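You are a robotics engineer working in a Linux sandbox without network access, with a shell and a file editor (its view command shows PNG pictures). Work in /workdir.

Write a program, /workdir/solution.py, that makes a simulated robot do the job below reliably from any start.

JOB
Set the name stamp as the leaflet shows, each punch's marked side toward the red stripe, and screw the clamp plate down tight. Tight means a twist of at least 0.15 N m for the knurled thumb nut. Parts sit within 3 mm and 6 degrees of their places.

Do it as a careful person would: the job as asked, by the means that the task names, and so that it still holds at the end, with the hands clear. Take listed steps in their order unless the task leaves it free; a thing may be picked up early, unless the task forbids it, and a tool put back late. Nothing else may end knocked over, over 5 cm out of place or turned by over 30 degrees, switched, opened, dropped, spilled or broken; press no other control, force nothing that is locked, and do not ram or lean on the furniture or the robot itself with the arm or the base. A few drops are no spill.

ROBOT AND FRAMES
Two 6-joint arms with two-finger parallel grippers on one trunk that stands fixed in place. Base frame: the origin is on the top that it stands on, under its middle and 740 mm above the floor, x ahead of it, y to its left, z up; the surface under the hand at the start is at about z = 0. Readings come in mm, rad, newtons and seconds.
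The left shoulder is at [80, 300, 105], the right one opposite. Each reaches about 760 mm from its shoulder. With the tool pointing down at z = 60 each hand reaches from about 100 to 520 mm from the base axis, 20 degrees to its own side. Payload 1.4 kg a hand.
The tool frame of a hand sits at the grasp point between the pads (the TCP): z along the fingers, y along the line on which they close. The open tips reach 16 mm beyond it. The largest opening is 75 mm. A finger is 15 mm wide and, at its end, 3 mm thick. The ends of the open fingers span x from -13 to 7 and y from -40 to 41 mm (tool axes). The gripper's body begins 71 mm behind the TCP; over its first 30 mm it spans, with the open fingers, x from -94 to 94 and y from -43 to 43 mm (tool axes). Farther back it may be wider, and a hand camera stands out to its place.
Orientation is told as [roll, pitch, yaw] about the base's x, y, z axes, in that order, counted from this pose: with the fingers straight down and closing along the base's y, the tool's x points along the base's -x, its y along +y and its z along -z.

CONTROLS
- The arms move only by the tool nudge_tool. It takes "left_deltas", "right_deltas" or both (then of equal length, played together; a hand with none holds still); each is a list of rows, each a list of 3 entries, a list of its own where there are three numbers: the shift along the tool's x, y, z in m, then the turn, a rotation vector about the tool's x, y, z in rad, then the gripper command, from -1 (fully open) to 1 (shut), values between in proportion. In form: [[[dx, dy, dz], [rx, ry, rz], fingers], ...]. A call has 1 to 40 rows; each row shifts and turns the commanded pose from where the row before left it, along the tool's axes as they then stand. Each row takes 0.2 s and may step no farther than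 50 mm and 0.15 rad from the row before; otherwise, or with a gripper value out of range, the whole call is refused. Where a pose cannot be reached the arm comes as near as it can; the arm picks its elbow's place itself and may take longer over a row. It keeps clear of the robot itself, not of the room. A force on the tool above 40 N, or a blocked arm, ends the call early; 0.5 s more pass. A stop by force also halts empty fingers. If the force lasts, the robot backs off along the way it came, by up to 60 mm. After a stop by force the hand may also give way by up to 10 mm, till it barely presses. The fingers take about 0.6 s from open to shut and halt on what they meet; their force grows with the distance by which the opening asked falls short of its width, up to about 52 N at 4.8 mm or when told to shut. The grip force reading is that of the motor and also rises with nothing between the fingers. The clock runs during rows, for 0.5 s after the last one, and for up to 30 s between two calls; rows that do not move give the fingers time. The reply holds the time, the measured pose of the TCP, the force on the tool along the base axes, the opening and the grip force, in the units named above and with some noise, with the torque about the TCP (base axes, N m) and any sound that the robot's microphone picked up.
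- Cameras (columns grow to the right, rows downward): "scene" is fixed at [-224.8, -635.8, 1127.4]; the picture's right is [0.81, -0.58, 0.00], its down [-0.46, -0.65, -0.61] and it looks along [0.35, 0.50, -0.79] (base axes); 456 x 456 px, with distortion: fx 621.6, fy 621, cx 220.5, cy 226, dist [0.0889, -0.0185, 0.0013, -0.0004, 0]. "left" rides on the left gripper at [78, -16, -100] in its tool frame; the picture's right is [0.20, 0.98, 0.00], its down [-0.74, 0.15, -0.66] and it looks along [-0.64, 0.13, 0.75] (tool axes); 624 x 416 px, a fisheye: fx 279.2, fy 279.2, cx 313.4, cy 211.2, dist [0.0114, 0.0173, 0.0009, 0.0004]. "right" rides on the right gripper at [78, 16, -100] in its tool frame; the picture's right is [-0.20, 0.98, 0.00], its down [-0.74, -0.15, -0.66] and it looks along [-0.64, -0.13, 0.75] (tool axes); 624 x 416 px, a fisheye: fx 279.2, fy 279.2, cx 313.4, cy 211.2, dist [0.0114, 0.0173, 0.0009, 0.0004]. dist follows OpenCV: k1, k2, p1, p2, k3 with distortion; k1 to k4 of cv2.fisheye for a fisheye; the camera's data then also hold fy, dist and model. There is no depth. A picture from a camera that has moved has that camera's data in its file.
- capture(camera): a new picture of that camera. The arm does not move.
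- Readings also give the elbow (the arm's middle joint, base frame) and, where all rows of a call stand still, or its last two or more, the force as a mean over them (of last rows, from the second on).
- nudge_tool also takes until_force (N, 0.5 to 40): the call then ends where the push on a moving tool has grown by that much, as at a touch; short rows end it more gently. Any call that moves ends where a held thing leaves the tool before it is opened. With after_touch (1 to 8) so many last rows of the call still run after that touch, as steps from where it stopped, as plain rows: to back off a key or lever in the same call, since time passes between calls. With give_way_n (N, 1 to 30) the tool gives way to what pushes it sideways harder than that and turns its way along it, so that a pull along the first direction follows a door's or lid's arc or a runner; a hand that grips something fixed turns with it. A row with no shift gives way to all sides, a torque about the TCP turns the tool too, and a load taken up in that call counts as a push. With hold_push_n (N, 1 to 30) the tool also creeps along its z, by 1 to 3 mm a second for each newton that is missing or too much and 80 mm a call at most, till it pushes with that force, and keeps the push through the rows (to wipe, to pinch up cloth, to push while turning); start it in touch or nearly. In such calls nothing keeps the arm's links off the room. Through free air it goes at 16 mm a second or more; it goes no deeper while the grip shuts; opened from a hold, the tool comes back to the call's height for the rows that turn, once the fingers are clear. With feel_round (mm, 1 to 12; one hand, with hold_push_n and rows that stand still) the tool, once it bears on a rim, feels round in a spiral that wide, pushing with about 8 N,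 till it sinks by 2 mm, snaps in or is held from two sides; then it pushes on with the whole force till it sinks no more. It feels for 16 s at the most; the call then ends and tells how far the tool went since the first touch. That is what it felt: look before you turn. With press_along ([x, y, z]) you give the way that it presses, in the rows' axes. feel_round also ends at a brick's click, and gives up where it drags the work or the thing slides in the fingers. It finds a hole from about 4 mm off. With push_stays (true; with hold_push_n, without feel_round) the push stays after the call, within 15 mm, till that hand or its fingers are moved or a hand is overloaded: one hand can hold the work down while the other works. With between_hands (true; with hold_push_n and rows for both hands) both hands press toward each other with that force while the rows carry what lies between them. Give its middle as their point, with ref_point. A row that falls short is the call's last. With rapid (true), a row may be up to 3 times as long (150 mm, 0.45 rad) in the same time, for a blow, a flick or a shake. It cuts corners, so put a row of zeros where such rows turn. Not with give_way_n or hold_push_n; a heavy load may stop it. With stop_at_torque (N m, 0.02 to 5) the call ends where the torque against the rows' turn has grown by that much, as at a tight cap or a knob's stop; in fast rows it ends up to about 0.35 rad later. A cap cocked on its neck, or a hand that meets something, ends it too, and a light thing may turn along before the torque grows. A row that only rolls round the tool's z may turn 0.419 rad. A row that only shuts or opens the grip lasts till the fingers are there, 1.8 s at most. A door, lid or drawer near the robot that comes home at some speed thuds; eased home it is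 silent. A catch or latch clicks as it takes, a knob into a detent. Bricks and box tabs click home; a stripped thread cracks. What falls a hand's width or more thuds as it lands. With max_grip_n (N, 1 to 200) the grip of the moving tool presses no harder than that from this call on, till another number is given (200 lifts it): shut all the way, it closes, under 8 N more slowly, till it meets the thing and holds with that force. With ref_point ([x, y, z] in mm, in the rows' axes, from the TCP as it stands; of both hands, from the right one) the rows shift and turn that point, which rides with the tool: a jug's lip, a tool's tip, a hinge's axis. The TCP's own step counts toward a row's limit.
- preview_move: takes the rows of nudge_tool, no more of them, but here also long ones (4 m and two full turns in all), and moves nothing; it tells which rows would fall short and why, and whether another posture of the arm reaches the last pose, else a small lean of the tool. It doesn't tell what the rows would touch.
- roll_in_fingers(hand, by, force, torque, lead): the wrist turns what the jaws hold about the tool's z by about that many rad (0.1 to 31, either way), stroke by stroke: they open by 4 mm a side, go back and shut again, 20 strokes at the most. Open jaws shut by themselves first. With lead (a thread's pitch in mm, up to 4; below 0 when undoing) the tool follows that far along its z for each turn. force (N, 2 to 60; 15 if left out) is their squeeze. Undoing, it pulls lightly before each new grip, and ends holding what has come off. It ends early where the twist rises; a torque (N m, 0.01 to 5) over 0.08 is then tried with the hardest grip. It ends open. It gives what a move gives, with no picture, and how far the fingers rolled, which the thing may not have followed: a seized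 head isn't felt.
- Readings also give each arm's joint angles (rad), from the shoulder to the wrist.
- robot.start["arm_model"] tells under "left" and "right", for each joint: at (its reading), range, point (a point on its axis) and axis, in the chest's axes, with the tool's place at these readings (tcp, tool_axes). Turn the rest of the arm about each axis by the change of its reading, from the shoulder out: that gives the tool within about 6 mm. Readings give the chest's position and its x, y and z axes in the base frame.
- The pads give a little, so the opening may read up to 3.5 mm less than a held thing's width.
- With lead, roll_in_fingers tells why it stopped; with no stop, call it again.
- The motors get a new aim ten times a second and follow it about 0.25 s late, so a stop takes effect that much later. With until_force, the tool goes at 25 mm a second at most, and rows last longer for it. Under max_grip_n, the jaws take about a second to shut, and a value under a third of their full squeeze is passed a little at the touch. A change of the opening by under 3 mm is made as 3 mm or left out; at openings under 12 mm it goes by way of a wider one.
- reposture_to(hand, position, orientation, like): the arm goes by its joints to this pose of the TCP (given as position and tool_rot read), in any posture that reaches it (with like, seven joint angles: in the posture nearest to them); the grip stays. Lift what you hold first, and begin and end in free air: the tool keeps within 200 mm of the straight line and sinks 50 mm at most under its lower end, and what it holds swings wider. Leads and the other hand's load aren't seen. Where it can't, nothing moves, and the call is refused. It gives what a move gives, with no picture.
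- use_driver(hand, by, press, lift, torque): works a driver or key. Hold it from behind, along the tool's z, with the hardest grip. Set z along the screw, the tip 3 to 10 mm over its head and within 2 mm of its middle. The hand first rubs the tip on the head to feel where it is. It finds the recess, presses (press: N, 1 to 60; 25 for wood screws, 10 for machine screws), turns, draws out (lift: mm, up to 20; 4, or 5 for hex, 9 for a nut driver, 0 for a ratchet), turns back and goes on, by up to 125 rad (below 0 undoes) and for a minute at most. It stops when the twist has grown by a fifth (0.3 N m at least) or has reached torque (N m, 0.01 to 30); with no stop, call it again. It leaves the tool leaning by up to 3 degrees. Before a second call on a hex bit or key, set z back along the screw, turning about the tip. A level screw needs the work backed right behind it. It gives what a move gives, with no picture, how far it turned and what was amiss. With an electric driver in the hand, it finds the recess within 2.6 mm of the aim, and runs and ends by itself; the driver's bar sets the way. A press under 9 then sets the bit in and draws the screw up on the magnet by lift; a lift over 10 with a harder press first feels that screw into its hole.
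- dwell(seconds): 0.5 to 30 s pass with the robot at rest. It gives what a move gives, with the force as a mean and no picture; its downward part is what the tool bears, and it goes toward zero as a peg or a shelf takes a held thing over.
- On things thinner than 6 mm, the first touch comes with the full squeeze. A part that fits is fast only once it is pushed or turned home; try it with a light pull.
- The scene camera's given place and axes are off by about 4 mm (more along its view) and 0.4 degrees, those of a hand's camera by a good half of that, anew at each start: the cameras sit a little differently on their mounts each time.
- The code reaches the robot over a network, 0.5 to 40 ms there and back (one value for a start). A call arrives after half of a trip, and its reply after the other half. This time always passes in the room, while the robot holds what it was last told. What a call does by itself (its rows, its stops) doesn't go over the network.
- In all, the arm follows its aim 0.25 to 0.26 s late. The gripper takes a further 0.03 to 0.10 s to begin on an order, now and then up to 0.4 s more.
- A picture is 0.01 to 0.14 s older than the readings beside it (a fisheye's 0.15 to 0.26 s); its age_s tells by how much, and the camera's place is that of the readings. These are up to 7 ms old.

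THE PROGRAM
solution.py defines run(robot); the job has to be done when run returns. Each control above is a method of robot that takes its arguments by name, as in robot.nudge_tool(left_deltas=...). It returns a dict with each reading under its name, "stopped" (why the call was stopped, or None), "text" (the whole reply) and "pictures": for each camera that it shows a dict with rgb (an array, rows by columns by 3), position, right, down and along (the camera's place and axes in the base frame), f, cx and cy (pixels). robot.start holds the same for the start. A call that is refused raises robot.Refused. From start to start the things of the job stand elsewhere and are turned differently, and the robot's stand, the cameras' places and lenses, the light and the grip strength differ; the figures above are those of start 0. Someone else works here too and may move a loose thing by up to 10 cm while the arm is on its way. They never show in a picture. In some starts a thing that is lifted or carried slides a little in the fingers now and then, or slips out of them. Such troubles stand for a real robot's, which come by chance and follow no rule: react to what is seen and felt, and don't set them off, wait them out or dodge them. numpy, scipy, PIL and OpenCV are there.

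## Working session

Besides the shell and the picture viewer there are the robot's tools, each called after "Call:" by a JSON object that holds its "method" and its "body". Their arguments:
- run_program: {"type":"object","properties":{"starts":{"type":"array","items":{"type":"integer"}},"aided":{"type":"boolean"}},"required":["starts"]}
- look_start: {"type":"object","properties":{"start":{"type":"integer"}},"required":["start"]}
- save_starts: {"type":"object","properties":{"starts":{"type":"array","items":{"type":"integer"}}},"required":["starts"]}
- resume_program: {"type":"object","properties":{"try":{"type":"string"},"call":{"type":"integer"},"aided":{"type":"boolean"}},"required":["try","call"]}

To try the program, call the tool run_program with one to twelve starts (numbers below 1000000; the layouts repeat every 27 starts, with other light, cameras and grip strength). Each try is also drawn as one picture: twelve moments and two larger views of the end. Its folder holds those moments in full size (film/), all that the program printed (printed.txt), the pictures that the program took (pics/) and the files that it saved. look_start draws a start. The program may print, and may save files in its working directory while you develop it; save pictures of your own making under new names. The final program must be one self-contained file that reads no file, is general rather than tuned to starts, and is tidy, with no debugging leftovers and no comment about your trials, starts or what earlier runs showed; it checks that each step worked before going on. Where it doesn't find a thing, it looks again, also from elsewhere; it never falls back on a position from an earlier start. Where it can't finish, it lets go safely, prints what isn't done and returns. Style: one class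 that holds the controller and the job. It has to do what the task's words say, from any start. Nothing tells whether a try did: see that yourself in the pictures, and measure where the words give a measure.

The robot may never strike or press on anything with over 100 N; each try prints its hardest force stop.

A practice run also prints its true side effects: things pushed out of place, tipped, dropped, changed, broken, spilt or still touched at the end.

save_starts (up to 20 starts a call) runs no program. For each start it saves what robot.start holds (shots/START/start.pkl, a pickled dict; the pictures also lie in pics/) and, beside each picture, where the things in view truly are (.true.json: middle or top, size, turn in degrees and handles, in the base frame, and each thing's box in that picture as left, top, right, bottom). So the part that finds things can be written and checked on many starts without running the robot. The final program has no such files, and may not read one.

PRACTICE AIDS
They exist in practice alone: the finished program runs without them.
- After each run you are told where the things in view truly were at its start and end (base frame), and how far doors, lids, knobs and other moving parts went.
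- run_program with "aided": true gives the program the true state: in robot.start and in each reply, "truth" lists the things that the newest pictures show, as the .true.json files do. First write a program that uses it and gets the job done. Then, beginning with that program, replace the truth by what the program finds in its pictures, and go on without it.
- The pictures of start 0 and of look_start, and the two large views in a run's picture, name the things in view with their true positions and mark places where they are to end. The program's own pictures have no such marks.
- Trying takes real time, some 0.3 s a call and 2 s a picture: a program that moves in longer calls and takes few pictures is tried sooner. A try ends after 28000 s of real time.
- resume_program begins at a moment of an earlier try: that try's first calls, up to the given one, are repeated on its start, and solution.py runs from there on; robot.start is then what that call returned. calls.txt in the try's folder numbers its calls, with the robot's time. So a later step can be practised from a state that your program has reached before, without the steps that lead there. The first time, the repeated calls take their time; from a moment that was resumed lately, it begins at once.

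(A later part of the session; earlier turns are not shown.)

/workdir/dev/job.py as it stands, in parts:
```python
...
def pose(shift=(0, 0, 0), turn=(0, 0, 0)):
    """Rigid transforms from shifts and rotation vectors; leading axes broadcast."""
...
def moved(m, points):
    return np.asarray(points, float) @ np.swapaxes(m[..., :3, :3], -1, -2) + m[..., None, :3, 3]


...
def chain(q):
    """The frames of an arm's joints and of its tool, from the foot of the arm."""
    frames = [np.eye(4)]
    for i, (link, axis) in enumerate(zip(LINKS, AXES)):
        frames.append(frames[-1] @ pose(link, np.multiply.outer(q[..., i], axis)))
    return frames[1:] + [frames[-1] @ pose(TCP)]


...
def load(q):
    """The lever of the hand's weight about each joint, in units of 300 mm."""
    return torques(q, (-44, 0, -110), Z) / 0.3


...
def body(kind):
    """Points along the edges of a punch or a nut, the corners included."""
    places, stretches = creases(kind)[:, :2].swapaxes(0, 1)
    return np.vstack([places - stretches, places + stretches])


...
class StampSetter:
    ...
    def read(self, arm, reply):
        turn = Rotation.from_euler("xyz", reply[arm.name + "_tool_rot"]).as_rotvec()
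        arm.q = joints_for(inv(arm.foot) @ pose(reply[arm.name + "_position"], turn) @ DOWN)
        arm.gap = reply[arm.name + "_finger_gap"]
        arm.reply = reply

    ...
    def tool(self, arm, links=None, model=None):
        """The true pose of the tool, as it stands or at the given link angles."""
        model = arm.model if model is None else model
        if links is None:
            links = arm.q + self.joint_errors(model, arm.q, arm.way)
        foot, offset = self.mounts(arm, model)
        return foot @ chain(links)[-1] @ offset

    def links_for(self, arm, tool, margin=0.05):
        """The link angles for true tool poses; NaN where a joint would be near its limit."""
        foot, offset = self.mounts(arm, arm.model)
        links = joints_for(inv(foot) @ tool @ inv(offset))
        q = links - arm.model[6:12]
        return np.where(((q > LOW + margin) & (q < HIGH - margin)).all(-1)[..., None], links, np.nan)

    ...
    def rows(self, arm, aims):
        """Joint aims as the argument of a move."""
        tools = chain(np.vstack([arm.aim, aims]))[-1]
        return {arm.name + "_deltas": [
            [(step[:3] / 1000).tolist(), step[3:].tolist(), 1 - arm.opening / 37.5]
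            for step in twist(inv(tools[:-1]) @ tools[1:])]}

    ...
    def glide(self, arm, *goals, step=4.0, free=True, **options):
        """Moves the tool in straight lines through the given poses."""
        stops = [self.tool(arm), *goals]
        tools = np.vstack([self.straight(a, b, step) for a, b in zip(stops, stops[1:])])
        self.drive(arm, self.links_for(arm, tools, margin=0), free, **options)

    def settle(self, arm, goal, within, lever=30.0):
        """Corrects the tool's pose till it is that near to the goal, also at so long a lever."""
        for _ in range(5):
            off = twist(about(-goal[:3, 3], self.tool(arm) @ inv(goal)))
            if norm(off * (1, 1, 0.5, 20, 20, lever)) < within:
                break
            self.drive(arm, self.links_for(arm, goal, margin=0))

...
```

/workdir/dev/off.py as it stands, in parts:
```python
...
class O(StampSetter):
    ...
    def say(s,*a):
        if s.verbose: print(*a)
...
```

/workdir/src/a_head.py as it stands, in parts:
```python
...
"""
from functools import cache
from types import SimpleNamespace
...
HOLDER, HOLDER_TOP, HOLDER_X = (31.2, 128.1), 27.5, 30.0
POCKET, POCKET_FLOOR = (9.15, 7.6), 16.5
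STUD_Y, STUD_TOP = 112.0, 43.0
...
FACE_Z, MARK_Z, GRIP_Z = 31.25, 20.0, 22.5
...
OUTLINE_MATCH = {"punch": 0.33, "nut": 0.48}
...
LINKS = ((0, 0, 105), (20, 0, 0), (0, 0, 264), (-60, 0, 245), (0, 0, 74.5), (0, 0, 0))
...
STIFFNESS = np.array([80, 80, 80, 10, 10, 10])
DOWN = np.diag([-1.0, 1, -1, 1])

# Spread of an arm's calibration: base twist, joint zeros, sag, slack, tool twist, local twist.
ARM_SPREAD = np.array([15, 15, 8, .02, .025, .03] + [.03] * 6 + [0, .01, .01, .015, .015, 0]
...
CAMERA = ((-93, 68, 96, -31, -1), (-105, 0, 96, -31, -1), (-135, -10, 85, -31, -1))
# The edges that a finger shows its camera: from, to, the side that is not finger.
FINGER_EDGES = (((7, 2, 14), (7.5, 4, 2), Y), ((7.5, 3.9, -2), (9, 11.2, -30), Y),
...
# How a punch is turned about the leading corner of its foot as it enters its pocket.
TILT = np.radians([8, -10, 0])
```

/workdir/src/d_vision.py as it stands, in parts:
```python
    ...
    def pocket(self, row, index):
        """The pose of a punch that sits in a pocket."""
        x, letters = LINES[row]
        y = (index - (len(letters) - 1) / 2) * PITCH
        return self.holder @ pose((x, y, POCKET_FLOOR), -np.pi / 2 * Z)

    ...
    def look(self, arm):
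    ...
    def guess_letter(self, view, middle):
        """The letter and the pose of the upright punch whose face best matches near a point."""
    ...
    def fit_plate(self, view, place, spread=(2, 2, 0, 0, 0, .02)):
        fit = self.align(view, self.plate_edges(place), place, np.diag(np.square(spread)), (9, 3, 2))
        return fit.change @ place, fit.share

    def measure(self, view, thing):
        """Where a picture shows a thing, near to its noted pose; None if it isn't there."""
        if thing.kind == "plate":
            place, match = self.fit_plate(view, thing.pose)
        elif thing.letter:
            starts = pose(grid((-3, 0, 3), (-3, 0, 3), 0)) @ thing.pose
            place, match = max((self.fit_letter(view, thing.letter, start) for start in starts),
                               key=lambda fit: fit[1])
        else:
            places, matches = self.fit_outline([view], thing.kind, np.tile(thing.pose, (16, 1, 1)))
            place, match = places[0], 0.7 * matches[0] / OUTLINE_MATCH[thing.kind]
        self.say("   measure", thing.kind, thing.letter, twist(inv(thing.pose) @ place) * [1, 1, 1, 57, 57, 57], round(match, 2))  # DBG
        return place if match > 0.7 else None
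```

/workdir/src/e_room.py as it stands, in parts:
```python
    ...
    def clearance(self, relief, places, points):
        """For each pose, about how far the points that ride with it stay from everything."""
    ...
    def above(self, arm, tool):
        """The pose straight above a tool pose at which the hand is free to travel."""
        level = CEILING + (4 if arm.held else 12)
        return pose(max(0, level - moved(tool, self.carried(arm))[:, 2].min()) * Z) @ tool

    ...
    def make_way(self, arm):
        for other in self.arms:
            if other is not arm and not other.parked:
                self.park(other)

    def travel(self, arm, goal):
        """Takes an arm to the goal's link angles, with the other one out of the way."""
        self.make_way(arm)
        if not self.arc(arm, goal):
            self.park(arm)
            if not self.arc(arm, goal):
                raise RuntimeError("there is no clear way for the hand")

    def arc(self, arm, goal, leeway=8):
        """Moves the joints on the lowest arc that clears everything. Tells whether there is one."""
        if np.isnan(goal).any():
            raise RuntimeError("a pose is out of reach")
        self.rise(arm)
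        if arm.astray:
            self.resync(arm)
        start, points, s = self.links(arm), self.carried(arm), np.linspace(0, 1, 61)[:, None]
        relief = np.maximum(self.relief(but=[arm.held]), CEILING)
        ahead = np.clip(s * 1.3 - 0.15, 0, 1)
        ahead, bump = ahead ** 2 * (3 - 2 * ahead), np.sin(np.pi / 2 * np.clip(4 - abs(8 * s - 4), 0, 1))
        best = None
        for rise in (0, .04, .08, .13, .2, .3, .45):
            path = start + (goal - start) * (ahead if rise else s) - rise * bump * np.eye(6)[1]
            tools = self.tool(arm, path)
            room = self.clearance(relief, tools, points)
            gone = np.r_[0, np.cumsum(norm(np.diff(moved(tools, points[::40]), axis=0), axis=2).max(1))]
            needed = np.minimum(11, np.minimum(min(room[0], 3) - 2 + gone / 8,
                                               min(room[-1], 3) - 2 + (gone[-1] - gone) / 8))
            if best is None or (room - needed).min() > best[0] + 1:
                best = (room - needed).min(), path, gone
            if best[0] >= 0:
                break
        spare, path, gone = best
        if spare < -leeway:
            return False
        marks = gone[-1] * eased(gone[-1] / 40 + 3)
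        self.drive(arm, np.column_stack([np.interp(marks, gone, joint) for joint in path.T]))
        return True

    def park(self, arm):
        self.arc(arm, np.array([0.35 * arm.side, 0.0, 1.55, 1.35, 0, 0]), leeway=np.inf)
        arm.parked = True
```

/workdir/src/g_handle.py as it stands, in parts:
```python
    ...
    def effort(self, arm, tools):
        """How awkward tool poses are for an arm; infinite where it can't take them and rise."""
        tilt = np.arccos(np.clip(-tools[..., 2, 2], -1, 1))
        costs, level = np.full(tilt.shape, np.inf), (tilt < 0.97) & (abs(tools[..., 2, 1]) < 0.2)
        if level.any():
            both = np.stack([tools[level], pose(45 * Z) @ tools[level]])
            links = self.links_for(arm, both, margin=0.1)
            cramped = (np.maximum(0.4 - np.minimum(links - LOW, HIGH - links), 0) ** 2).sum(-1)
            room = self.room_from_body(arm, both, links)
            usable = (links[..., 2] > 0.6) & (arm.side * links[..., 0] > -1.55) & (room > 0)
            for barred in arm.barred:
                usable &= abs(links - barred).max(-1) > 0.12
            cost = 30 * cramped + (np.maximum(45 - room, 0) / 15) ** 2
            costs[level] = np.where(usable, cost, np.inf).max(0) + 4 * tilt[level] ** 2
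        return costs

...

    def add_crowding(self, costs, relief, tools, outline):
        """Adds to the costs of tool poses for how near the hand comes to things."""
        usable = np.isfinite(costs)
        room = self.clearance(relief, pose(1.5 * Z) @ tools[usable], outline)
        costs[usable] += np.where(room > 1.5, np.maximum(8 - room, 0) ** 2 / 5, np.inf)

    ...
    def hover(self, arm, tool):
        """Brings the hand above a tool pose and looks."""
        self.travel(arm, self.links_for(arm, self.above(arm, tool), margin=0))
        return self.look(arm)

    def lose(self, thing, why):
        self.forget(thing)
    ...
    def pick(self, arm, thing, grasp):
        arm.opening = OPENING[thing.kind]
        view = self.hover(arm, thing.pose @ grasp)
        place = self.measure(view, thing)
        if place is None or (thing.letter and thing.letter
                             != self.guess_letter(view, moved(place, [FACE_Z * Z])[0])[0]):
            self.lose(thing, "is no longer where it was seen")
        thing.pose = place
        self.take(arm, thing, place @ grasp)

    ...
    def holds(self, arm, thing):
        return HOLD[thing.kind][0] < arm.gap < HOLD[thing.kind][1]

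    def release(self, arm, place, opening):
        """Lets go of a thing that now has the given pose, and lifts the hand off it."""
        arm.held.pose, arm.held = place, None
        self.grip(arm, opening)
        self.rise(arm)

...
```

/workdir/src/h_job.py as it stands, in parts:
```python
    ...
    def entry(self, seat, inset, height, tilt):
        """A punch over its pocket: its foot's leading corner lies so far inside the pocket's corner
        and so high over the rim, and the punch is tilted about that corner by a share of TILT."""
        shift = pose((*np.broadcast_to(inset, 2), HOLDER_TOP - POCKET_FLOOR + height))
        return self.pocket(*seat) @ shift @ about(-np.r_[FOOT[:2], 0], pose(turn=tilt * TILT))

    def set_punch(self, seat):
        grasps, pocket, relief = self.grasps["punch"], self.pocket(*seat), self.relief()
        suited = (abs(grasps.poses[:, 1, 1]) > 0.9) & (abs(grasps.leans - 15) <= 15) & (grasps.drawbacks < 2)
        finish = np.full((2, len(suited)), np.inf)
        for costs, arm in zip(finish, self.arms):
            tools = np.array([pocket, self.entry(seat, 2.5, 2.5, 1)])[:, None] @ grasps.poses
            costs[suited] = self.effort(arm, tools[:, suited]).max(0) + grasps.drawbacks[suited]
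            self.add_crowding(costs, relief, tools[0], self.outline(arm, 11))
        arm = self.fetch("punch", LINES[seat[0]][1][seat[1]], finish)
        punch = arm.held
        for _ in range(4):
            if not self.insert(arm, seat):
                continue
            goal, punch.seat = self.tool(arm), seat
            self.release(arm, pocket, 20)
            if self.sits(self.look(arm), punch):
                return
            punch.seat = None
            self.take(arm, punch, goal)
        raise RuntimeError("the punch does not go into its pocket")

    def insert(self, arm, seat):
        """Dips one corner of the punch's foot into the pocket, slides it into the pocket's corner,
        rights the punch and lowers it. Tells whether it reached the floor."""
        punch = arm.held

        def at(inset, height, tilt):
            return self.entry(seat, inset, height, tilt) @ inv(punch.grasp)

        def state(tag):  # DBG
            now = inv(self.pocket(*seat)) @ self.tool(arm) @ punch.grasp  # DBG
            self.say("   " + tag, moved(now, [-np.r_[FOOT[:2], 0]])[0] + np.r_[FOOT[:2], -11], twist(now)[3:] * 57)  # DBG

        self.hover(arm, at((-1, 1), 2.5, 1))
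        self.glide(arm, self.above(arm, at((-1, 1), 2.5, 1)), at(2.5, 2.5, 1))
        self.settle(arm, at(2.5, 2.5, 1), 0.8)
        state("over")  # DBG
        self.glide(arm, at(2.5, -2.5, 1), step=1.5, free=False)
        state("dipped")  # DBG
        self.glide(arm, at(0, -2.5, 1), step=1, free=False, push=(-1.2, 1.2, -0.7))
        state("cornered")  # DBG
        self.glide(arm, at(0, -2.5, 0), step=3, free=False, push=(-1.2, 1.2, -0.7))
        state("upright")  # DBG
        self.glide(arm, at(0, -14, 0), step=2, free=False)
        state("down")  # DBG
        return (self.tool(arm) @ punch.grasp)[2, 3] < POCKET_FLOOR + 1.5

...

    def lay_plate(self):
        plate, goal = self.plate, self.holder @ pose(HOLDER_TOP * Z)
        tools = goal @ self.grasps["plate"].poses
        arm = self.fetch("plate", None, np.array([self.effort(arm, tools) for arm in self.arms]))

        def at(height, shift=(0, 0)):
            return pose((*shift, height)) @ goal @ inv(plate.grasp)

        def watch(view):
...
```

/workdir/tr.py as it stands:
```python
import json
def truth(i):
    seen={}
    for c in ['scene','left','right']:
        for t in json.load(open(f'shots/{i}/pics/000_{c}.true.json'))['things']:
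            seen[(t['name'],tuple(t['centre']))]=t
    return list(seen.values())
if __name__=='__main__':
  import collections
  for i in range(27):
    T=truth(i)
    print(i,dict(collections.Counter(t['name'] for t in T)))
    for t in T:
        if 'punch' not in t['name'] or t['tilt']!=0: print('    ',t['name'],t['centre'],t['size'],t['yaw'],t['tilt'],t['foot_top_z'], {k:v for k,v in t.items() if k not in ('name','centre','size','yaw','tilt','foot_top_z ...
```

```bash
cd /workdir && cat > dev/t27.py <<'E'
import sys,re; sys.path[:0]=['/workdir/dev']
from vw import *
from scipy.optimize import minimize
from scipy.special import logsumexp
D=sum((pickle.load(open(f,'rb')) for f in glob.glob('runs/018_*/probe.pkl')),[])
D=[d for d in D if 'no clear' in d[3] or 'every' in d[3]]
side=np.array([d[0] for d in D]); q=np.array([d[1] for d in D]); y=np.array(['no clear' in d[3] for d in D])
F=chain(q); mir=np.c_[np.ones(len(D)),side,np.ones(len(D))]
def seg(p,a,b):
    t=np.clip(((p-a)*(b-a)).sum(-1)/(((b-a)**2).sum(-1)+1e-6),0,1); return norm(p-a-t[...,None]*(b-a),axis=-1)
sh,el=F[1][:,:3,3]*mir,F[2][:,:3,3]*mir
K=int(sys.argv[1])
def parts(x):
    S=x[-4*K:].reshape(K,4); out=[]
    for s in S:
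        p=(F[-1][:,:3,:3]@(s[:3]*mir)[...,None])[...,0]*mir+F[-1][:,:3,3]*mir
        f=np.c_[p[:,0],np.minimum(abs(p[:,1]),abs(p[:,1]+600)),p[:,2]]
        out.append(seg(f,np.r_[x[0],0,x[1]],np.r_[x[2],0,x[3]])-s[3]-x[4])
        out.append(seg(p,np.r_[x[5],-300,x[6]],np.r_[x[5],-300,x[7]])-s[3]-x[8])
        out.append(seg(p,sh,el)-s[3]-x[9])
        out.append(seg(p,np.r_[20,-600,105],np.r_[20,-600,370])-s[3]-x[10])
    return np.array(out)
S0=np.array([[-60,0,-70,45],[80,-20,-115,30],[-10,0,-70,45],[0,30,-5,20],[0,-30,-5,20],[-44,0,-150,40]])[:K]
x0=np.r_[0,0,0,100,65,-60,0,100,70,50,50,S0.ravel()]
def loss(x):
    r=-2*logsumexp(-parts(x)/2,axis=0); p=.003+.994*expit(-r/2.5)
    return -(y*np.log(p)+~y*np.log(1-p)).sum()+(((x-x0)/30)**2).sum()/2
x=minimize(loss,x0,method='L-BFGS-B',options=dict(maxiter=120)).x
P=parts(x); r=P.min(0); print(x[-4*K:].reshape(K,4).round().tolist(),x[:11].round(),loss(x),((r<0)!=y).mean())
print(np.bincount(P.argmin(0)[y],minlength=4*K).reshape(K,4).tolist())
print([(lo,round(y[(r>=lo)&(r<lo+5)].mean(),2).item()) for lo in range(-15,30,5)])
bad=y&(r>12); print(bad.sum(),np.c_[F[-1][bad,:3,3]*mir[bad],q[bad]][:5].round(1))
E
python3 dev/t27.py 3 & python3 dev/t27.py 6; wait
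```

```text
[[-43.0, -0.0, -85.0, 69.0], [83.0, -20.0, -124.0, 15.0], [-23.0, -2.0, -42.0, 62.0]] [-48. -11. -48. -11. 131. -77.  -0.  79.  48.  47.  36.] 690.0281168443954 0.06779661016949153
[[91, 114, 197, 0], [73, 67, 232, 0], [345, 43, 97, 1]]
[(-15, 0.93), (-10, 0.86), (-5, 0.66), (0, 0.35), (5, 0.13), (10, 0.07), (15, 0.04), (20, 0.06), (25, 0.01)]
35 [[  98.  -131.8   38.    -1.6    0.2    2.3    1.2   -0.5    0.6]
 [  56.6  112.    66.9   -1.3   -0.2    2.3    1.3   -0.1    0.3]
 [  83.9 -150.5   75.1   -1.7    0.     2.3    1.3   -0.5    0.8]
 [  67.4 -156.2   16.1    1.4   -0.3    2.5    0.9    0.5    1.6]
 [  19.6 -155.7   56.    -0.9   -0.3    2.5    1.1    0.3   -1.2]]
[[-39.0, -1.0, -74.0, 73.0], [81.0, -20.0, -124.0, 20.0], [-18.0, -9.0, -74.0, 41.0], [-3.0, 51.0, -30.0, 19.0], [1.0, -41.0, -9.0, 22.0], [-78.0, 29.0, -200.0, 34.0]] [-46. -11. -47.  -4. 121. -75.   0.  86.  42.  44.  38.] 611.8967603053412 0.06348228043143297
[[147, 133, 263, 2], [78, 71, 252, 0], [0, 0, 0, 0], [122, 2, 14, 0], [148, 7, 1, 0], [1, 18, 1, 0]]
[(-15, 0.96), (-10, 0.86), (-5, 0.66), (0, 0.33), (5, 0.11), (10, 0.05), (15, 0.05), (20, 0.02), (25, 0.02)]
27 [[  13.4 -288.3   83.6    1.4    0.1    1.9    1.2    0.1    1.5]
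 [  56.6  112.    66.9   -1.3   -0.2    2.3    1.3   -0.1    0.3]
 [  83.9 -150.5   75.1   -1.7    0.     2.3    1.3   -0.5    0.8]
 [  80.8 -199.    25.4    1.5    0.5    1.9    1.3    0.3   -0.4]
 [  32.5 -352.9   40.2    1.4    0.4    1.6    1.     0.     0.8]]
```

```bash
cd /workdir && python3 - <<'E'
def sub(f,a,b):
    p='/workdir/src/'+f; s=open(p).read(); assert s.count(a)==1,(f,a,s.count(a)); open(p,'w').write(s.replace(a,b))
def cut(f,a,b,new):
    p='/workdir/src/'+f; s=open(p).read(); i=s.index(a); k=s.index(b,i); open(p,'w').write(s[:i]+new+s[k:])
open('/workdir/dev/ed.py','w').write('''def sub(f,a,b):
    p='/workdir/src/'+f; s=open(p).read(); assert s.count(a)==1,(f,a,s.count(a)); open(p,'w').write(s.replace(a,b))
def cut(f,a,b,new):
    p='/workdir/src/'+f; s=open(p).read(); i=s.index(a); k=s.index(b,i) if b else len(s); open(p,'w').write(s[:i]+new+s[k:])
''')
sub('a_head.py','(9.15, 7.6), 16.5','(9.15, 7.6), 15.5')
sub('a_head.py','TILT = np.radians([8, -10, 0])','TILT = np.radians([10, -12, 0])')
sub('a_head.py','''# The edges that a finger''','''# Balls around the left hand, by which the robot keeps it off its own body: middle and radius.
BALLS = np.array([(-43, 0, -85, 69), (83, -20, -124, 15), (-23, 0, -42, 62)])
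# The edges that a finger''')
sub('a_head.py','''DOWN = np.diag([-1.0, 1, -1, 1])
''','''DOWN = np.diag([-1.0, 1, -1, 1])
PARKED = np.array([0.35, 0.0, 1.55, 1.35, 0, 0])
''')
cut('g_handle.py','            room = self.room_from_body(arm, both, links)','    def add_crowding','''            room = self.room_from_body(arm, both, links).min(0)
            usable = ((links[..., 2] > 0.6) & (arm.side * links[..., 0] > -1.55)).all(0) & (room > -3)
            for barred, too_little in arm.barred:
                usable &= (abs(links[0] - barred).max(-1) > 0.4) | (room > too_little + 3)
            cost = 30 * cramped.max(0) + (np.maximum(24 - room, 0) / 8) ** 2
            costs[level] = np.where(usable, cost, np.inf) + 4 * tilt[level] ** 2
        return costs

    def room_from_body(self, arm, tools, links):
        """About how much nearer the hand may come to the arms' feet, the trunk and the upper arm."""
        balls = moved(inv(self.base) @ tools, BALLS[:, :3] * (1, arm.side, 1))
        feet = norm(np.where(Y > 0, abs(balls), balls) - (12, 300, -11), axis=-1) - 131
        trunk = norm(balls - np.clip(balls, (-17, 0, 0), (-17, 0, 79)), axis=-1) - 48
        local = moved(inv(arm.foot @ chain(np.nan_to_num(links))[1]), balls)
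        upper = norm(local - np.clip(local, 0, LINKS[2]), axis=-1) - 47
        return (np.min([feet, trunk, upper], 0) - BALLS[:, 3]).min(-1)

    def permitted(self, arm, tool):
        """Asks the robot whether an arm gets down to a pose without meeting its own body."""
        self.make_way(arm)
        tools = pose([45 * Z, 0 * Z]) @ tool
        links, parked = self.links_for(arm, tools, margin=0), self.parking(arm)
        top, goal = links - arm.model[6:12]
        aims = np.vstack([np.linspace(arm.aim, parked, 8)[1:], np.linspace(parked, top, 10)[1:], goal])
        try:
            answer = self.robot.preview_move(**self.rows(arm, aims))["text"]
        except self.robot.Refused:
            return True
        if "no clear posture" in answer:
            self.say("   barred", self.room_from_body(arm, tools, links), answer[:110])  # DBG
            arm.barred.append((links[1], self.room_from_body(arm, tools, links).min()))
        return "no clear posture" not in answer

''')
cut('e_room.py','        if not self.arc(arm, goal):\n            self.park','    def arc(','''        with suppress(RuntimeError):
            if self.arc(arm, goal):
                return
        self.park(arm)
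        if not self.arc(arm, goal):
            raise RuntimeError("there is no clear way for the hand")

''')
sub('a_head.py','from functools','from contextlib import suppress\nfrom functools')
sub('e_room.py','''            room = self.clearance(relief, tools, points)
            gone''','''            room = np.minimum(self.clearance(relief, tools, points),
                              self.room_from_body(arm, tools, path) + 8)
            gone''')
sub('e_room.py','''    def park(self, arm):
        self.arc(arm, np.array([0.35 * arm.side, 0.0, 1.55, 1.35, 0, 0]), leeway=np.inf)''','''    def parking(self, arm):
        return PARKED * (arm.side, 1, 1, 1, 1, 1)

    def park(self, arm):
        self.arc(arm, self.parking(arm), leeway=np.inf)''')
sub('g_handle.py','''        view = self.hover(arm, thing.pose @ grasp)
        place = self.measure(view, thing)
        if place is None or (thing.letter and thing.letter
                             != self.guess_letter(view, moved(place, [FACE_Z * Z])[0])[0]):
''','''        place = self.measure(self.hover(arm, thing.pose @ grasp), thing)
        if place is None:
''')
sub('d_vision.py','''            place, match = self.fit_plate(view, thing.pose)
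        elif''','''            place, match = self.fit_plate(view, thing.pose)
            enough = 0.65
        elif''')
sub('d_vision.py','''                               key=lambda fit: fit[1])
''','''                               key=lambda fit: fit[1])
            enough = 0.8
''')
sub('d_vision.py','place, match = places[0], 0.7 * matches[0] / OUTLINE_MATCH[thing.kind]','place, match, enough = places[0], matches[0], OUTLINE_MATCH[thing.kind]')
sub('d_vision.py','return place if match > 0.7 else None','return place if match > enough else None')
cut('h_job.py','        for _ in range(4):\n            if not self.insert','    def insert(','''        for inset in (3.2, 4.5, 2.5, 5.5):
            if self.insert(arm, seat, (min(inset, 3.2), inset)):
                punch.seat = seat
                self.release(arm, pocket, 20)
                self.measure(self.look(arm), punch)  # DBG
                return
        raise RuntimeError("the punch does not go into its pocket")

''')
sub('h_job.py','def insert(self, arm, seat):','def insert(self, arm, seat, inset):')
sub('h_job.py','self.entry(seat, 2.5, 2.5, 1)','self.entry(seat, 3, 2.5, 1)')
cut('h_job.py','        self.hover(arm, at((-1, 1), 2.5, 1))','    def lay_plate','''        def off():
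            return (inv(self.pocket(*seat)) @ self.tool(arm) @ punch.grasp)[:3, 3]

        self.hover(arm, at((-1, 1), 2.5, 1))
        self.glide(arm, self.above(arm, at((-1, 1), 2.5, 1)), at(inset, 2.5, 1))
        self.settle(arm, at(inset, 2.5, 1), 0.8)
        state("over")  # DBG
        self.glide(arm, at(inset, -3.5, 1), step=1.5, free=False)
        state("dipped")  # DBG
        self.glide(arm, at(0, -3.5, 1), step=1, free=False, push=(-1.1, 1.1, -1))
        state("cornered")  # DBG
        self.glide(arm, at(0, -3.5, 0), step=3.5, free=False, push=(-0.9, 0.9, -1.2))
        state("upright")  # DBG
        if norm(off()[:2]) < 5.5:
            self.glide(arm, at(0, -15, 0), step=2, free=False)
        state("down")  # DBG
        self.check_grip(arm)
        return off()[2] < 3.5

''')
sub('g_handle.py','''    def release(self''','''    def check_grip(self, arm):
        if not self.holds(arm, arm.held):
            raise RuntimeError(f"the {arm.held.kind} has left the fingers")

    def release(self''')
sub('g_handle.py','''        self.travel(arm, self.links_for(arm, self.above(arm, tool), margin=0))
        return''','''        self.travel(arm, self.links_for(arm, self.above(arm, tool), margin=0))
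        if arm.held:
            self.check_grip(arm)
        return''')
E
sh build.sh dev; sed -n 1,40p dev/off.py; python3 dev/off.py 14 2>&1 | tail -30 | cut -c1-150
```

```text
# offline planner test on the true layouts
import sys,pickle,time; sys.path[:0]=['/workdir/dev','/workdir']
from job import *
from tr import truth
np.set_printoptions(precision=2,suppress=True,linewidth=200)
class O(StampSetter):
    verbose=False
    def say(s,*a):
        if s.verbose: print(*a)
    def pick(s,arm,thing,grasp): arm.held=thing; thing.grasp=inv(grasp); s.n+=1
    def put(s,arm,place):
        t=arm.held; t.pose=place; arm.held=None
        if t.kind=='nut': t.pose=pose((*place[:2,3],9.2))
        if t.kind=='punch' and place[2,2]>.9 and not t.letter: t.letter=t.true; t.sided=True; t.pose=place@turned(Z,np.pi*s.random.integers(2))
    def insert(s,arm,seat): return True
    def release(s,arm,place,o): arm.held.pose,arm.held=place,None
    def look(s,arm): return None
    def sits(s,v,p): return True
    def start_nut(s,a,b): pass
    def tighten(s,a,b): pass
    def permitted(s,a,t): return True
    def search(s,*a): raise RuntimeError('search')
def build(st,seed=0):
    T=truth(st); pl=[t for t in T if t['name']=='clamp plate'][0]['centre']; o=np.array([pl[0]+85,pl[1],0])
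    j=O(SimpleNamespace(start=pickle.load(open(f'/workdir/shots/{st}/start.pkl','rb')))); j.base=pose(-o); j.n=0
    pic=j.robot.start['pictures']['scene']; v=j.new_view(pic,j.base@camera_pose(pic))
    P=plane(np.arange(150,300,2),np.arange(-450,450,2),6); Lg=sample(v.channels[LIGHT],project(v,P)); wood=np.median(Lg[8:15]); I=np.clip(Lg/wood-1.35,-.25,.25)
    p=best_place(P,I,[(1,8,0,8,213),(-1,-8,0,8,213),(-1,8,228,8,15),(-1,8,-228,8,15)],np.radians(np.arange(-14,14.1,.5)))
    j.leaflet=SimpleNamespace(pose=p@turned(Y,LEAFLET_LEAN),half=210)
    L=list(map(str,np.random.default_rng(seed).permutation(list('DIVRASHABRASS'))))
    for t in T:
        c=np.array(t['centre'])-o
        if 'punch' in t['name']:
            tilt={0:(0,0),90:(0,90),100:(99,0)}[t['tilt']]
            p=max((pose((*c[:2],j.ground(c)),np.radians(t['yaw']+(90 if t['tilt']==90 else 0)+f)*Z)@resting('punch',[tilt])[0] for f in(0,180)),key=lambda p:p[:2,2]@(np.sign(c[:2])*(abs(c[:2])>MAT)))
            th=j.new_thing('punch',p); th.true=str(L.pop()) if 'letter' in t['name'] else 'E'
            if not t['tilt']: th.letter=th.true; th.sided=True
            j.things.append(th)
        if 'nut' in t['name']:
            j.things.append(j.new_thing('nut',pose((*c[:2],9.2)) if not t['tilt'] else pose((*c[:2],0),np.pi/2*Z)@resting('nut',[(40,0)])[0]))
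Traceback (most recent call last):
  File "/workdir/dev/off.py", line 47, in <module>
    try: j.set_punch(seat); out.append(j.n-n)
         ~~~~~~~~~~~^^^^^^
  File "/workdir/dev/job.py", line 1468, in set_punch
    if self.insert(arm, seat, (min(inset, 3.2), inset)):
       ~~~~~~~~~~~^^^^^^^^^^^^^^^^^^^^^^^^^^^^^^^^^^^^^
TypeError: O.insert() takes 3 positional arguments but 4 were given
```

```bash
cd /workdir && sed -i 's/def insert(s,arm,seat):/def insert(s,arm,seat,i):/; s/def sits(s,v,p): return True/def measure(s,v,p): return True/' dev/off.py; (python3 dev/off.py 14 9 19 6 2>&1 | tail -8 | cut -c1-250) & python3 dev/off.py 13 11 15 20 25 2>&1 | tail -8 | cut -c1-250; wait
```

```text
13 [] [2, 2, 3, 1, 1, 1, 1, 1, 1, 1, 1, 2, 2, ('P', 1), 1, 1] 22 76s []
11 [] [1, 3, 1, 1, 1, 1, 1, 1, 1, 2, 2, 1, 2, ('P', 1), 2, 2] 23 137s []
15 [] [2, 1, 3, 1, 1, 1, 1, 2, 2, 2, 1, 2, 2, ('P', 1), 1, 2] 25 63s []
20 [] [1, 1, 5, 1, 1, 1, 1, 1, 2, 2, 2, 1, 2, ('P', 1), 1, 2] 25 72s []
25 [] [1, 1, 3, 1, 1, 1, 1, 1, 3, 1, 2, 2, 2, ('P', 1), 1, 2] 24 100s []
14 [] [1, 't be reached', 1, 1, 1, 1, 1, 1, 2, 2, 2, 2, 2, ('P', 1), 1, 1] 29 231s [([-181.0, -184.0, 7.0], [-0.9, 0.4, 0.0])]
9 [] [1, 3, 2, 1, 1, 1, 1, 2, 1, 2, 2, 1, 1, ('P', 1), 1, 1] 22 65s []
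19 [] [2, 2, 2, 1, 1, 1, 2, 1, 1, 1, 2, 1, 4, ('P', 1), 1, 2] 25 71s []
6 [] [2, 6, 1, 2, 1, 1, 1, 1, 1, 2, 2, 1, 1, ('P', 1), 1, 1] 25 106s []
```

Call:
{"method": "run_program", "body": {"starts": [5,14,17,6], "aided": true}}

```text
start 5: the program ran to its end; ended at 1378 s after 726 calls; force stops 0; side effects: none; picture: runs/019_start5/film.png
truly, at the start (base frame, mm): letter punch middle [273.0, -303.0, 25.0], turned 136.0 degrees; letter punch middle [497.0, 277.0, 25.0], turned -146.0 degrees; letter punch middle [188.0, 40.0, 25.0], turned 15.0 degrees; letter punch middle [432.0, 57.0, 25.0], turned -131.0 degrees; letter punch middle [194.0, -96.0, 25.0], turned 67.0 degrees; letter punch middle [470.0, 42.0, 25.0], turned -44.0 degrees; letter punch middle [419.0, -206.0, 25.0], turned -115.0 degrees; letter punch middle [373.0, 334.0, 25.0], turned 35.0 degrees; letter punch middle [504.0, -157.0, 25.0], turned -28.0 degrees; letter punch middle [237.0, 359.0, 25.0], turned -112.0 degrees; letter punch middle [400.0, 250.0, 25.0], turned -129.0 degrees; letter punch middle [255.0, -179.0, 25.0], turned -39.0 degrees; letter punch middle [478.0, -83.0, 25.0], turned -27.0 degrees; clamp plate middle [260.0, 50.0, 22.0], turned -90.0 degrees; knurled thumb nut middle [479.0, 87.0, 14.0], turned -168.0 degrees; knurled thumb nut middle [465.0, -39.0, 14.0], turned -2.0 degrees
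truly, at the end (base frame, mm): letter punch middle [391.0, -16.0, 31.0], turned -90.0 degrees; letter punch middle [391.0, 3.0, 31.0], turned -90.0 degrees; letter punch middle [391.0, 22.0, 31.0], turned -89.0 degrees; letter punch middle [391.0, 41.0, 31.0], turned -90.0 degrees; letter punch middle [361.0, 50.0, 31.0], turned -90.0 degrees; letter punch middle [391.0, 79.0, 31.0], turned -90.0 degrees; letter punch middle [391.0, 98.0, 31.0], turned -90.0 degrees; letter punch middle [391.0, 60.0, 31.0], turned -90.0 degrees; letter punch middle [361.0, 12.0, 31.0], turned -90.0 degrees; letter punch middle [361.0, 31.0, 31.0], turned -90.0 degrees; letter punch middle [391.0, 117.0, 31.0], turned -90.0 degrees; letter punch middle [361.0, 69.0, 31.0], turned -90.0 degrees; letter punch middle [361.0, 88.0, 31.0], turned -91.0 degrees; clamp plate middle [376.0, 50.0, 30.0], turned -91.0 degrees; knurled thumb nut middle [376.0, 162.0, 38.0], turned 109.0 degrees; knurled thumb nut middle [376.0, -62.0, 38.0], turned 62.0 degrees

start 14: the program ran to its end; ended at 722 s after 283 calls; force stops 0; side effects: none; picture: runs/019_start14/film.png
truly, at the start (base frame, mm): letter punch middle [102.0, -179.0, 8.0], turned 69.0 degrees; letter punch middle [375.0, 191.0, 25.0], turned 150.0 degrees; letter punch middle [93.0, 130.0, 8.0], turned -134.0 degrees; letter punch middle [376.0, 233.0, 25.0], turned -172.0 degrees; letter punch middle [169.0, -242.0, 25.0], turned -65.0 degrees; letter punch middle [391.0, 74.0, 25.0], turned -170.0 degrees; letter punch middle [361.0, -343.0, 25.0], turned 134.0 degrees; letter punch middle [269.0, 315.0, 25.0], turned 81.0 degrees; letter punch middle [265.0, 30.0, 25.0], turned 116.0 degrees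; letter punch middle [105.0, 191.0, 8.0], turned 76.0 degrees; letter punch middle [418.0, 209.0, 25.0], turned 16.0 degrees; letter punch middle [101.0, -105.0, 8.0], turned -91.0 degrees; letter punch middle [427.0, -126.0, 25.0], turned 115.0 degrees; clamp plate middle [210.0, 0.0, 22.0], turned -90.0 degrees; knurled thumb nut middle [442.0, 140.0, 14.0], turned 154.0 degrees; knurled thumb nut middle [429.0, -200.0, 14.0], turned 86.0 degrees
truly, at the end (base frame, mm): letter punch middle [102.0, -179.0, 8.0], turned 69.0 degrees; letter punch middle [375.0, 191.0, 25.0], turned 150.0 degrees; letter punch middle [383.0, -166.0, 25.0], turned 81.0 degrees; letter punch middle [376.0, 233.0, 25.0], turned -172.0 degrees; letter punch middle [391.0, 74.0, 25.0], turned -170.0 degrees; letter punch middle [361.0, -343.0, 25.0], turned 134.0 degrees; letter punch middle [269.0, 315.0, 25.0], turned 80.0 degrees; letter punch middle [265.0, 30.0, 25.0], turned 116.0 degrees; letter punch middle [339.0, -281.0, 25.0], turned -20.0 degrees; letter punch middle [418.0, 209.0, 25.0], turned 16.0 degrees; letter punch middle [427.0, -126.0, 25.0], turned 114.0 degrees; clamp plate middle [210.0, 0.0, 22.0], turned -90.0 degrees; knurled thumb nut middle [442.0, 140.0, 14.0], turned 154.0 degrees; knurled thumb nut middle [429.0, -200.0, 14.0], turned 86.0 degrees; spare punch middle [276.0, -276.0, 25.0], turned -85.0 degrees; spare punch middle [276.0, -228.0, 25.0], turned -93.0 degrees
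Trouble with punch 1 of line 1: the punch can't be reached.
Trouble with punch 1 of line 1: the punch can't be reached.
Trouble with punch 1 of line 1: the punch can't be reached.
Trouble with punch 1 of line 1: the punch can't be reached.
Trouble with punch 1 of line 1: the punch can't be reached.
Trouble with punch 1 of line 1: the punch can't be reached.
Trouble with punch 1 of line 1: the punch can't be reached.
Trouble with punch 1 of line 1: the punch can't be reached.
Not done: punch 1 of line 1, punch 2 of line 1, punch 3 of line 1, punch 4 of line 1, punch 5 of line 1, punch 6 of line 1, punch 7 of line 1, punch 8 of line 1, punch 1 of line 2, punch 2 of line 2, punch 3 of line 2, punch 4 of line 2, punch 5 of line 2, the clamp plate, the left nut, the right nut.

start 17: the program ran to its end; ended at 764 s after 395 calls; force stops 0; side effects: none; picture: runs/019_start17/film.png
truly, at the start (base frame, mm): letter punch middle [218.0, -415.0, 25.0], turned -34.0 degrees; letter punch middle [395.0, 89.0, 25.0], turned -147.0 degrees; letter punch middle [154.0, -55.0, 25.0], turned 23.0 degrees; letter punch middle [279.0, 103.0, 25.0], turned 2.0 degrees; letter punch middle [149.0, -311.0, 25.0], turned 69.0 degrees; letter punch middle [396.0, 49.0, 25.0], turned 64.0 degrees; letter punch middle [385.0, -303.0, 25.0], turned -122.0 degrees; letter punch middle [431.0, 246.0, 25.0], turned -51.0 degrees; letter punch middle [446.0, -243.0, 25.0], turned 80.0 degrees; letter punch middle [152.0, 213.0, 25.0], turned 65.0 degrees; letter punch middle [446.0, -91.0, 25.0], turned -31.0 degrees; letter punch middle [189.0, -361.0, 25.0], turned -51.0 degrees; letter punch middle [389.0, -189.0, 25.0], turned 124.0 degrees; clamp plate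 middle [210.0, -50.0, 22.0], turned -90.0 degrees; knurled thumb nut middle [459.0, 97.0, 12.0], turned 63.0 degrees; knurled thumb nut middle [371.0, -246.0, 14.0], turned 3.0 degrees
truly, at the end (base frame, mm): letter punch middle [340.0, -116.0, 31.0], turned -90.0 degrees; letter punch middle [340.0, -97.0, 31.0], turned -89.0 degrees; letter punch middle [340.0, -78.0, 31.0], turned -90.0 degrees; letter punch middle [340.0, -59.0, 31.0], turned -90.0 degrees; letter punch middle [149.0, -311.0, 25.0], turned 69.0 degrees; letter punch middle [396.0, 49.0, 25.0], turned 64.0 degrees; letter punch middle [340.0, -2.0, 31.0], turned -90.0 degrees; letter punch middle [340.0, -40.0, 31.0], turned -90.0 degrees; letter punch middle [310.0, -88.0, 31.0], turned -89.0 degrees; letter punch middle [310.0, -68.0, 31.0], turned -90.0 degrees; letter punch middle [340.0, 16.0, 31.0], turned -90.0 degrees; letter punch middle [189.0, -361.0, 25.0], turned -51.0 degrees; letter punch middle [340.0, -21.0, 31.0], turned -90.0 degrees; clamp plate middle [210.0, -50.0, 22.0], turned -90.0 degrees; knurled thumb nut middle [460.0, 98.0, 12.0], turned 62.0 degrees; knurled thumb nut middle [371.0, -246.0, 14.0], turned 3.0 degrees
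Trouble with punch 6 of line 1: the marked side of punch S was not seen.
Trouble with punch 3 of line 2: the right arm fell short.
Trouble with punch 3 of line 2: the punch can't be reached.
Trouble with punch 3 of line 2: the punch can't be reached.
Trouble with punch 3 of line 2: the punch can't be reached.
Trouble with punch 3 of line 2: the punch can't be reached.
Trouble with punch 3 of line 2: the punch can't be reached.
Trouble with punch 3 of line 2: the punch can't be reached.
Trouble with punch 3 of line 2: the punch can't be reached.
Not done: punch 3 of line 2, punch 4 of line 2, punch 5 of line 2, the clamp plate, the left nut, the right nut.

start 6: the program ran to its end; ended at 1854 s after 974 calls; force stops 0; side effects: none; picture: runs/019_start6/film.png
truly, at the start (base frame, mm): letter punch middle [151.0, -203.0, 8.0], turned 153.0 degrees; letter punch middle [429.0, 216.0, 25.0], turned 21.0 degrees; letter punch middle [283.0, 214.0, 25.0], turned 89.0 degrees; letter punch middle [453.0, -43.0, 25.0], turned 25.0 degrees; letter punch middle [146.0, -33.0, 8.0], turned -92.0 degrees; letter punch middle [336.0, 254.0, 25.0], turned 114.0 degrees; letter punch middle [418.0, -236.0, 25.0], turned 52.0 degrees; letter punch middle [378.0, 372.0, 25.0], turned -58.0 degrees; letter punch middle [501.0, -137.0, 25.0], turned -169.0 degrees; letter punch middle [279.0, 456.0, 8.0], turned 16.0 degrees; letter punch middle [440.0, 65.0, 25.0], turned 50.0 degrees; letter punch middle [168.0, 39.0, 16.0], turned -95.0 degrees; letter punch middle [478.0, 124.0, 25.0], turned 101.0 degrees; clamp plate middle [260.0, 50.0, 22.0], turned -90.0 degrees; knurled thumb nut middle [392.0, 285.0, 14.0], turned -75.0 degrees; knurled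 thumb nut middle [454.0, -83.0, 14.0], turned -11.0 degrees
truly, at the end (base frame, mm): letter punch middle [390.0, -16.0, 31.0], turned -90.0 degrees; letter punch middle [390.0, 3.0, 31.0], turned -90.0 degrees; letter punch middle [390.0, 21.0, 31.0], turned -90.0 degrees; letter punch middle [360.0, 31.0, 31.0], turned -90.0 degrees; letter punch middle [390.0, 60.0, 31.0], turned -90.0 degrees; letter punch middle [360.0, 69.0, 31.0], turned -90.0 degrees; letter punch middle [390.0, 98.0, 31.0], turned -91.0 degrees; letter punch middle [390.0, 117.0, 31.0], turned -90.0 degrees; letter punch middle [360.0, 12.0, 31.0], turned -90.0 degrees; letter punch middle [390.0, 41.0, 31.0], turned -89.0 degrees; letter punch middle [360.0, 50.0, 31.0], turned -90.0 degrees; letter punch middle [390.0, 79.0, 31.0], turned -90.0 degrees; letter punch middle [360.0, 88.0, 31.0], turned -90.0 degrees; clamp plate middle [376.0, 50.0, 30.0], turned -90.0 degrees; knurled thumb nut middle [375.0, 162.0, 38.0], turned 103.0 degrees; knurled thumb nut middle [375.0, -62.0, 38.0], turned -164.0 degrees
Trouble with punch 1 of line 1: the punch was missed by the fingers.
Trouble with punch 1 of line 1: stopped in row 7 (left hand): the held thing left the tool; the commanded pose is now the measured one.
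Trouble with punch 1 of line 1: stopped in row 9 (left hand): the held thing left the tool; the commanded pose is now the measured one.
Trouble with punch 8 of line 1: the punch is no longer where it was seen.
Trouble with punch 5 of line 2: the punch has left the fingers.
```

```bash
cd /workdir; cp solution.py dev/sol_019.py; sed -n '/the clamp plate/,$p' runs/019_start5/log.txt | cut -c1-170 | awk 'NR<62'; tail -8 runs/019_start5/log.txt | cut -c1-150; grep -h "  down\|upright" runs/019_start{5,6,17}/log.txt | awk '{printf "%s %s%s%s%s | ", $3,$4,$5,$6,$7} NR%8==0{print ""}' | cut -c1-260
```

```text
481 869 == the clamp plate real 1065 cpu 95
481 869   plan plate [-85.   0.] 0.6 direct left 15.0 0.0
486 882    measure plate None [-0.    0.03  0.    0.    0.   -0.02] 1.0
491 889    at grasp [-0.47  0.67 -0.73 -0.17 -0.38  0.14]
492 891    holds 55.2 [-0.58  0.65 -0.76 -0.29 -0.49  0.14]
495 893    plate in hand [ 0.8  -0.09 -0.65 -0.21 -0.05 -0.07] 0.89 at [-117.2     2.79   20.9     0.9     0.96    0.14]
498 896    plate in hand [ 0.01  0.05  0.06 -0.01 -0.04  0.01] 0.98 at [-2.72  2.08 19.87  0.31  0.79  0.17]
507 911    plate in hand [-0.44  0.63  1.11  0.48  0.16  0.31] 0.79 at [0.32 1.04 7.42 0.57 0.59 0.34]
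509 913    plate in hand [-0.02 -0.06 -0.08 -0.02  0.15 -0.02] 0.70 at [-0.6  -0.66  2.78  0.07  0.39 -0.32]
512 916    measure plate None [ 0.56  0.38  0.    0.    0.   -0.27] 0.84
512 916 == the left nut real 1114 cpu 97
512 916   plan nut [120. -89.] 22.9 right -10.0 1.5 -> [-112.  -28.] [0. 0. 1.]
512 916   plan nut [134.  37.] 21.8 left -10.0 1.5 -> [-80. 144.] [0. 0. 1.]
516 949    measure nut None [-0.16  0.17 -0.    0.    0.    5.36] 0.63
518 954    at grasp [0.48 0.   0.65 0.01 0.07 0.01]
519 955    holds 24.8 [ 0.51 -0.14  0.55 -0.02  0.06 -0.16]
526 970    put [-0.35 -0.29 -0.72]
528 974   plan nut [120. -89.] 22.9 right -10.0 1.5 -> [-112.  -36.] [0. 0. 1.]
528 974   plan nut [-80. 144.] 3.5 direct left 0.0 0.0
531 998    measure nut None [ 0.98 -0.96  0.    0.    0.    5.79] 0.8
532 1002    at grasp [-0.2  -0.6  -0.65 -0.27 -0.23 -0.05]
533 1003    holds 24.5 [-0.05 -0.46 -0.55 -0.38 -0.22  0.06]
543 1017    over stud [ 0.17 -0.85  0.84]
544 1018    on stud [ 0.69 -1.43 -1.97]
545 1026    turned [ 0.44  0.07 -3.27]
546 1027    pulled [ 0.94 -0.38 -2.88] 24.2
550 1033    regrip 39.5 [-0.2  -0.71 38.93]
552 1040    stroke 4.08 [ 0.43 -0.83 38.3 ] [-0.05, -0.38, 0.09] 24.8
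554 1044    regrip 38.7 [-0.19  1.07 37.52]
556 1049    stroke 4.09 [ 0.11 -0.48 36.91] [-0.13, -0.08, 0.11] 24.2
563 1058    regrip 37.9 [ 0.16  0.25 37.27]
565 1063    stroke 4.07 [ 0.45 -0.72 34.21] [-0.21, -0.32, 0.12] 24.8
567 1067    regrip 37.1 [ 1.14 -0.03 36.61]
569 1071    stroke 4.07 [-0.05 -0.18 35.71] [-0.14, -0.36, 0.07] 24.2
571 1075    regrip 36.2 [ 0.75  0.26 36.53]
573 1082    stroke 4.08 [-0.25 -0.52 35.1 ] [-0.06, -0.29, 0.09] 24.8
576 1087    regrip 35.4 [ 0.41 -0.4  34.98]
578 1093    stroke 4.07 [ 0.23 -1.27 34.09] [-0.11, -0.38, 0.11] 24.5
580 1096    regrip 34.6 [ 0.23  0.36 34.37]
582 1103    stroke 4.07 [ 0.04 -1.1  33.63] [-0.1, -0.27, 0.11] 24.5
585 1108    regrip 33.8 [ 0.22 -0.19 35.01]
587 1113    stroke 4.08 [ 0.23 -1.39 33.43] [-0.15, -0.38, 0.08] 24.8
589 1117    regrip 33.5 [ 0.74 -0.19 32.76]
591 1123   !! stopped in row 12 (left hand): the torque grew by the amount asked; the commanded pose is now the measured one
591 1123     stopped in row 12 (left hand): the torque grew by the amount asked; the commanded pose is now the measured one
591 1123    stroke 3.05 [ 0.76 -1.07 31.59] [-0.03, 0.26, -0.44] 24.2
598 1130    regrip 33.5 [ 0.06  0.59 32.06]
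600 1133    twist 0.1 [-0.44, -0.15, 0.47]
602 1135 == the right nut real 1458 cpu 168
602 1135   plan nut [120. -89.] 23.2 right -10.0 1.5 -> [ -68. -144.] [0. 0. 1.]
607 1158    measure nut None [ 0.01  0.5  -0.    0.    0.    1.73] 0.76
613 1167    at grasp [ 0.53  2.13 -1.45 -0.73  0.06 -0.18]
614 1168    holds 24.5 [-0.22  3.36 -2.26 -1.11 -0.11 -0.29]
620 1184    put [ 0.23 -0.79 -0.05]
622 1187   plan nut [ -68. -145.] 3.8 direct right 0.0 0.0
625 1195    measure nut None [-0.11 -0.48 -0.    0.    0.   -1.57] 0.8
631 1203    at grasp [ 0.27  1.37 -0.88 -0.32  0.34 -0.02]
632 1204    holds 24.5 [-0.17 -0.33 -0.8  -0.09  0.37 -0.31]
643 1222    over stud [-0.84  0.72  1.74]
644 1223    on stud [-0.64 -0.35 -1.23]
645 1231    turned [ 0.44  0.57 -1.84]
711 1354    regrip 33.5 [-0.46 -0.9  34.15]
713 1358   !! stopped in row 10 (right hand): the torque grew by the amount asked; the commanded pose is now the measured one
713 1358     stopped in row 10 (right hand): the torque grew by the amount asked; the commanded pose is now the measured one
713 1358    stroke 2.17 [ 1.52  1.96 34.67] [-0.29, 0.04, -0.36] 24.8
720 1365    regrip 33.5 [ 0.21  0.11 33.93]
722 1368    twist 0.1 [0.17, -0.04, 0.41]
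724 1370 == clearing the hands real 1833 cpu 188
726 1378 END real 1837 cpu 188
upright [-1.77-0.35-4.73][ | down [-1.3-0.65-10.6 | upright [0.8-2.15-5.93] | down [0.91-1.18-11.11] | upright [-0.59-0.4-5.61][-0.04 | down [0.12-0.92-11.15] | upright [-0.04-1.93-6.38][-0.42 | down [-0.02-1.29-11.54] | 
upright [-1.-0.2-5.87][-0.16 | down [-0.87-0.4-11.94] | upright [-0.19-0.87-6.4] | down [0.65-0.57-10.83] | upright [-0.98-0.59-8.24][-0.22 | down [0.27-0.24-11.42] | upright [-1.28-0.77-5.89][-0.27 | down [0.02-0.04-10.81] | 
upright [-1.69-0.95-4.74][-0.53 | down [-0.38-0.11-11.63] | upright [-1.50.13-4.88][-0.45 | down [-0.73-0.03-11.41] | upright [0.35-1.82-6.06] | down [0.41-1.23-11.66] | upright [-1.58-0.41-7.61][-0.35 | down [-1.34-0.2-10.79] | 
upright [-0.14-2.77-7.07][-0.34 | down [-0.21-1.86-10.36] | upright [-1.340.1-4.68][-0.01 | down [-1.210.48-10.39] | upright [0.160.34-5.8 | down [0.560.33-10.7 | upright [-0.06-0.43-5.38][-0.54 | down [0.78-0.-11.78] | 
upright [-8.9-4.681.03][-0.3 | down [-8.9-4.681.03][-0.3 | upright [0.46-3.-6.45] | down [0.55-2.42-11.26] | upright [-3.89-8.46-0.53][-1.13 | down [-3.89-8.46-0.53][-1.13 | upright [0.68-2.21-8.02] | down [0.75-2.3-13.09] | 
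upright [-1.63-0.11-5.83][-0.37 | down [-0.74-0.48-11.71] | upright [-1.54-0.3-4.32][-0.54 | down [-0.72-0.-10.64] | upright [-0.57-0.2-4.34][-0.18 | down [-0.03-0.3-11.51] | upright [0.3-0.74-4.57] | down [0.66-0.55-10.95] | 
upright [0.7-0.92-7.01] | down [0.57-0.16-11.61] | upright [2.43-1.31-7.16] | down [2.05-0.7-10.38] | upright [-0.480.1-4.45][-0.47 | down [0.35-0.33-9.8 | upright [-1.09-0.34-2.27][-0.48 | down [-0.82-0.15-11.55] | 
upright [0.750.77-3.24] | down [0.650.44-11.56] | upright [-1.37-0.39-4.14][-0.12 | down [-0.68-0.85-12.24] | upright [0.02-0.38-7.73] | down [1.48-1.84-11.63] | upright [0.22-1.86-7.57] | down [0.37-1.74-12.07] | 
upright [-0.47-0.9-5.67][-0.02 | down [-0.44-0.7-11.4 | upright [1.35-0.64-5.09] | down [1.16-0.6-12.78] | upright [0.8-1.12-5.29] | down [1.25-0.44-11.18] | upright [-0.68-0.15-6.32][-0.1 | down [-0.12-0.37-13.03] | 
upright [-0.80.55-4.36][ | down [-0.680.78-12.59] | upright [-0.210.25-4.01][ | down [-0.280.22-10.24] | 
```

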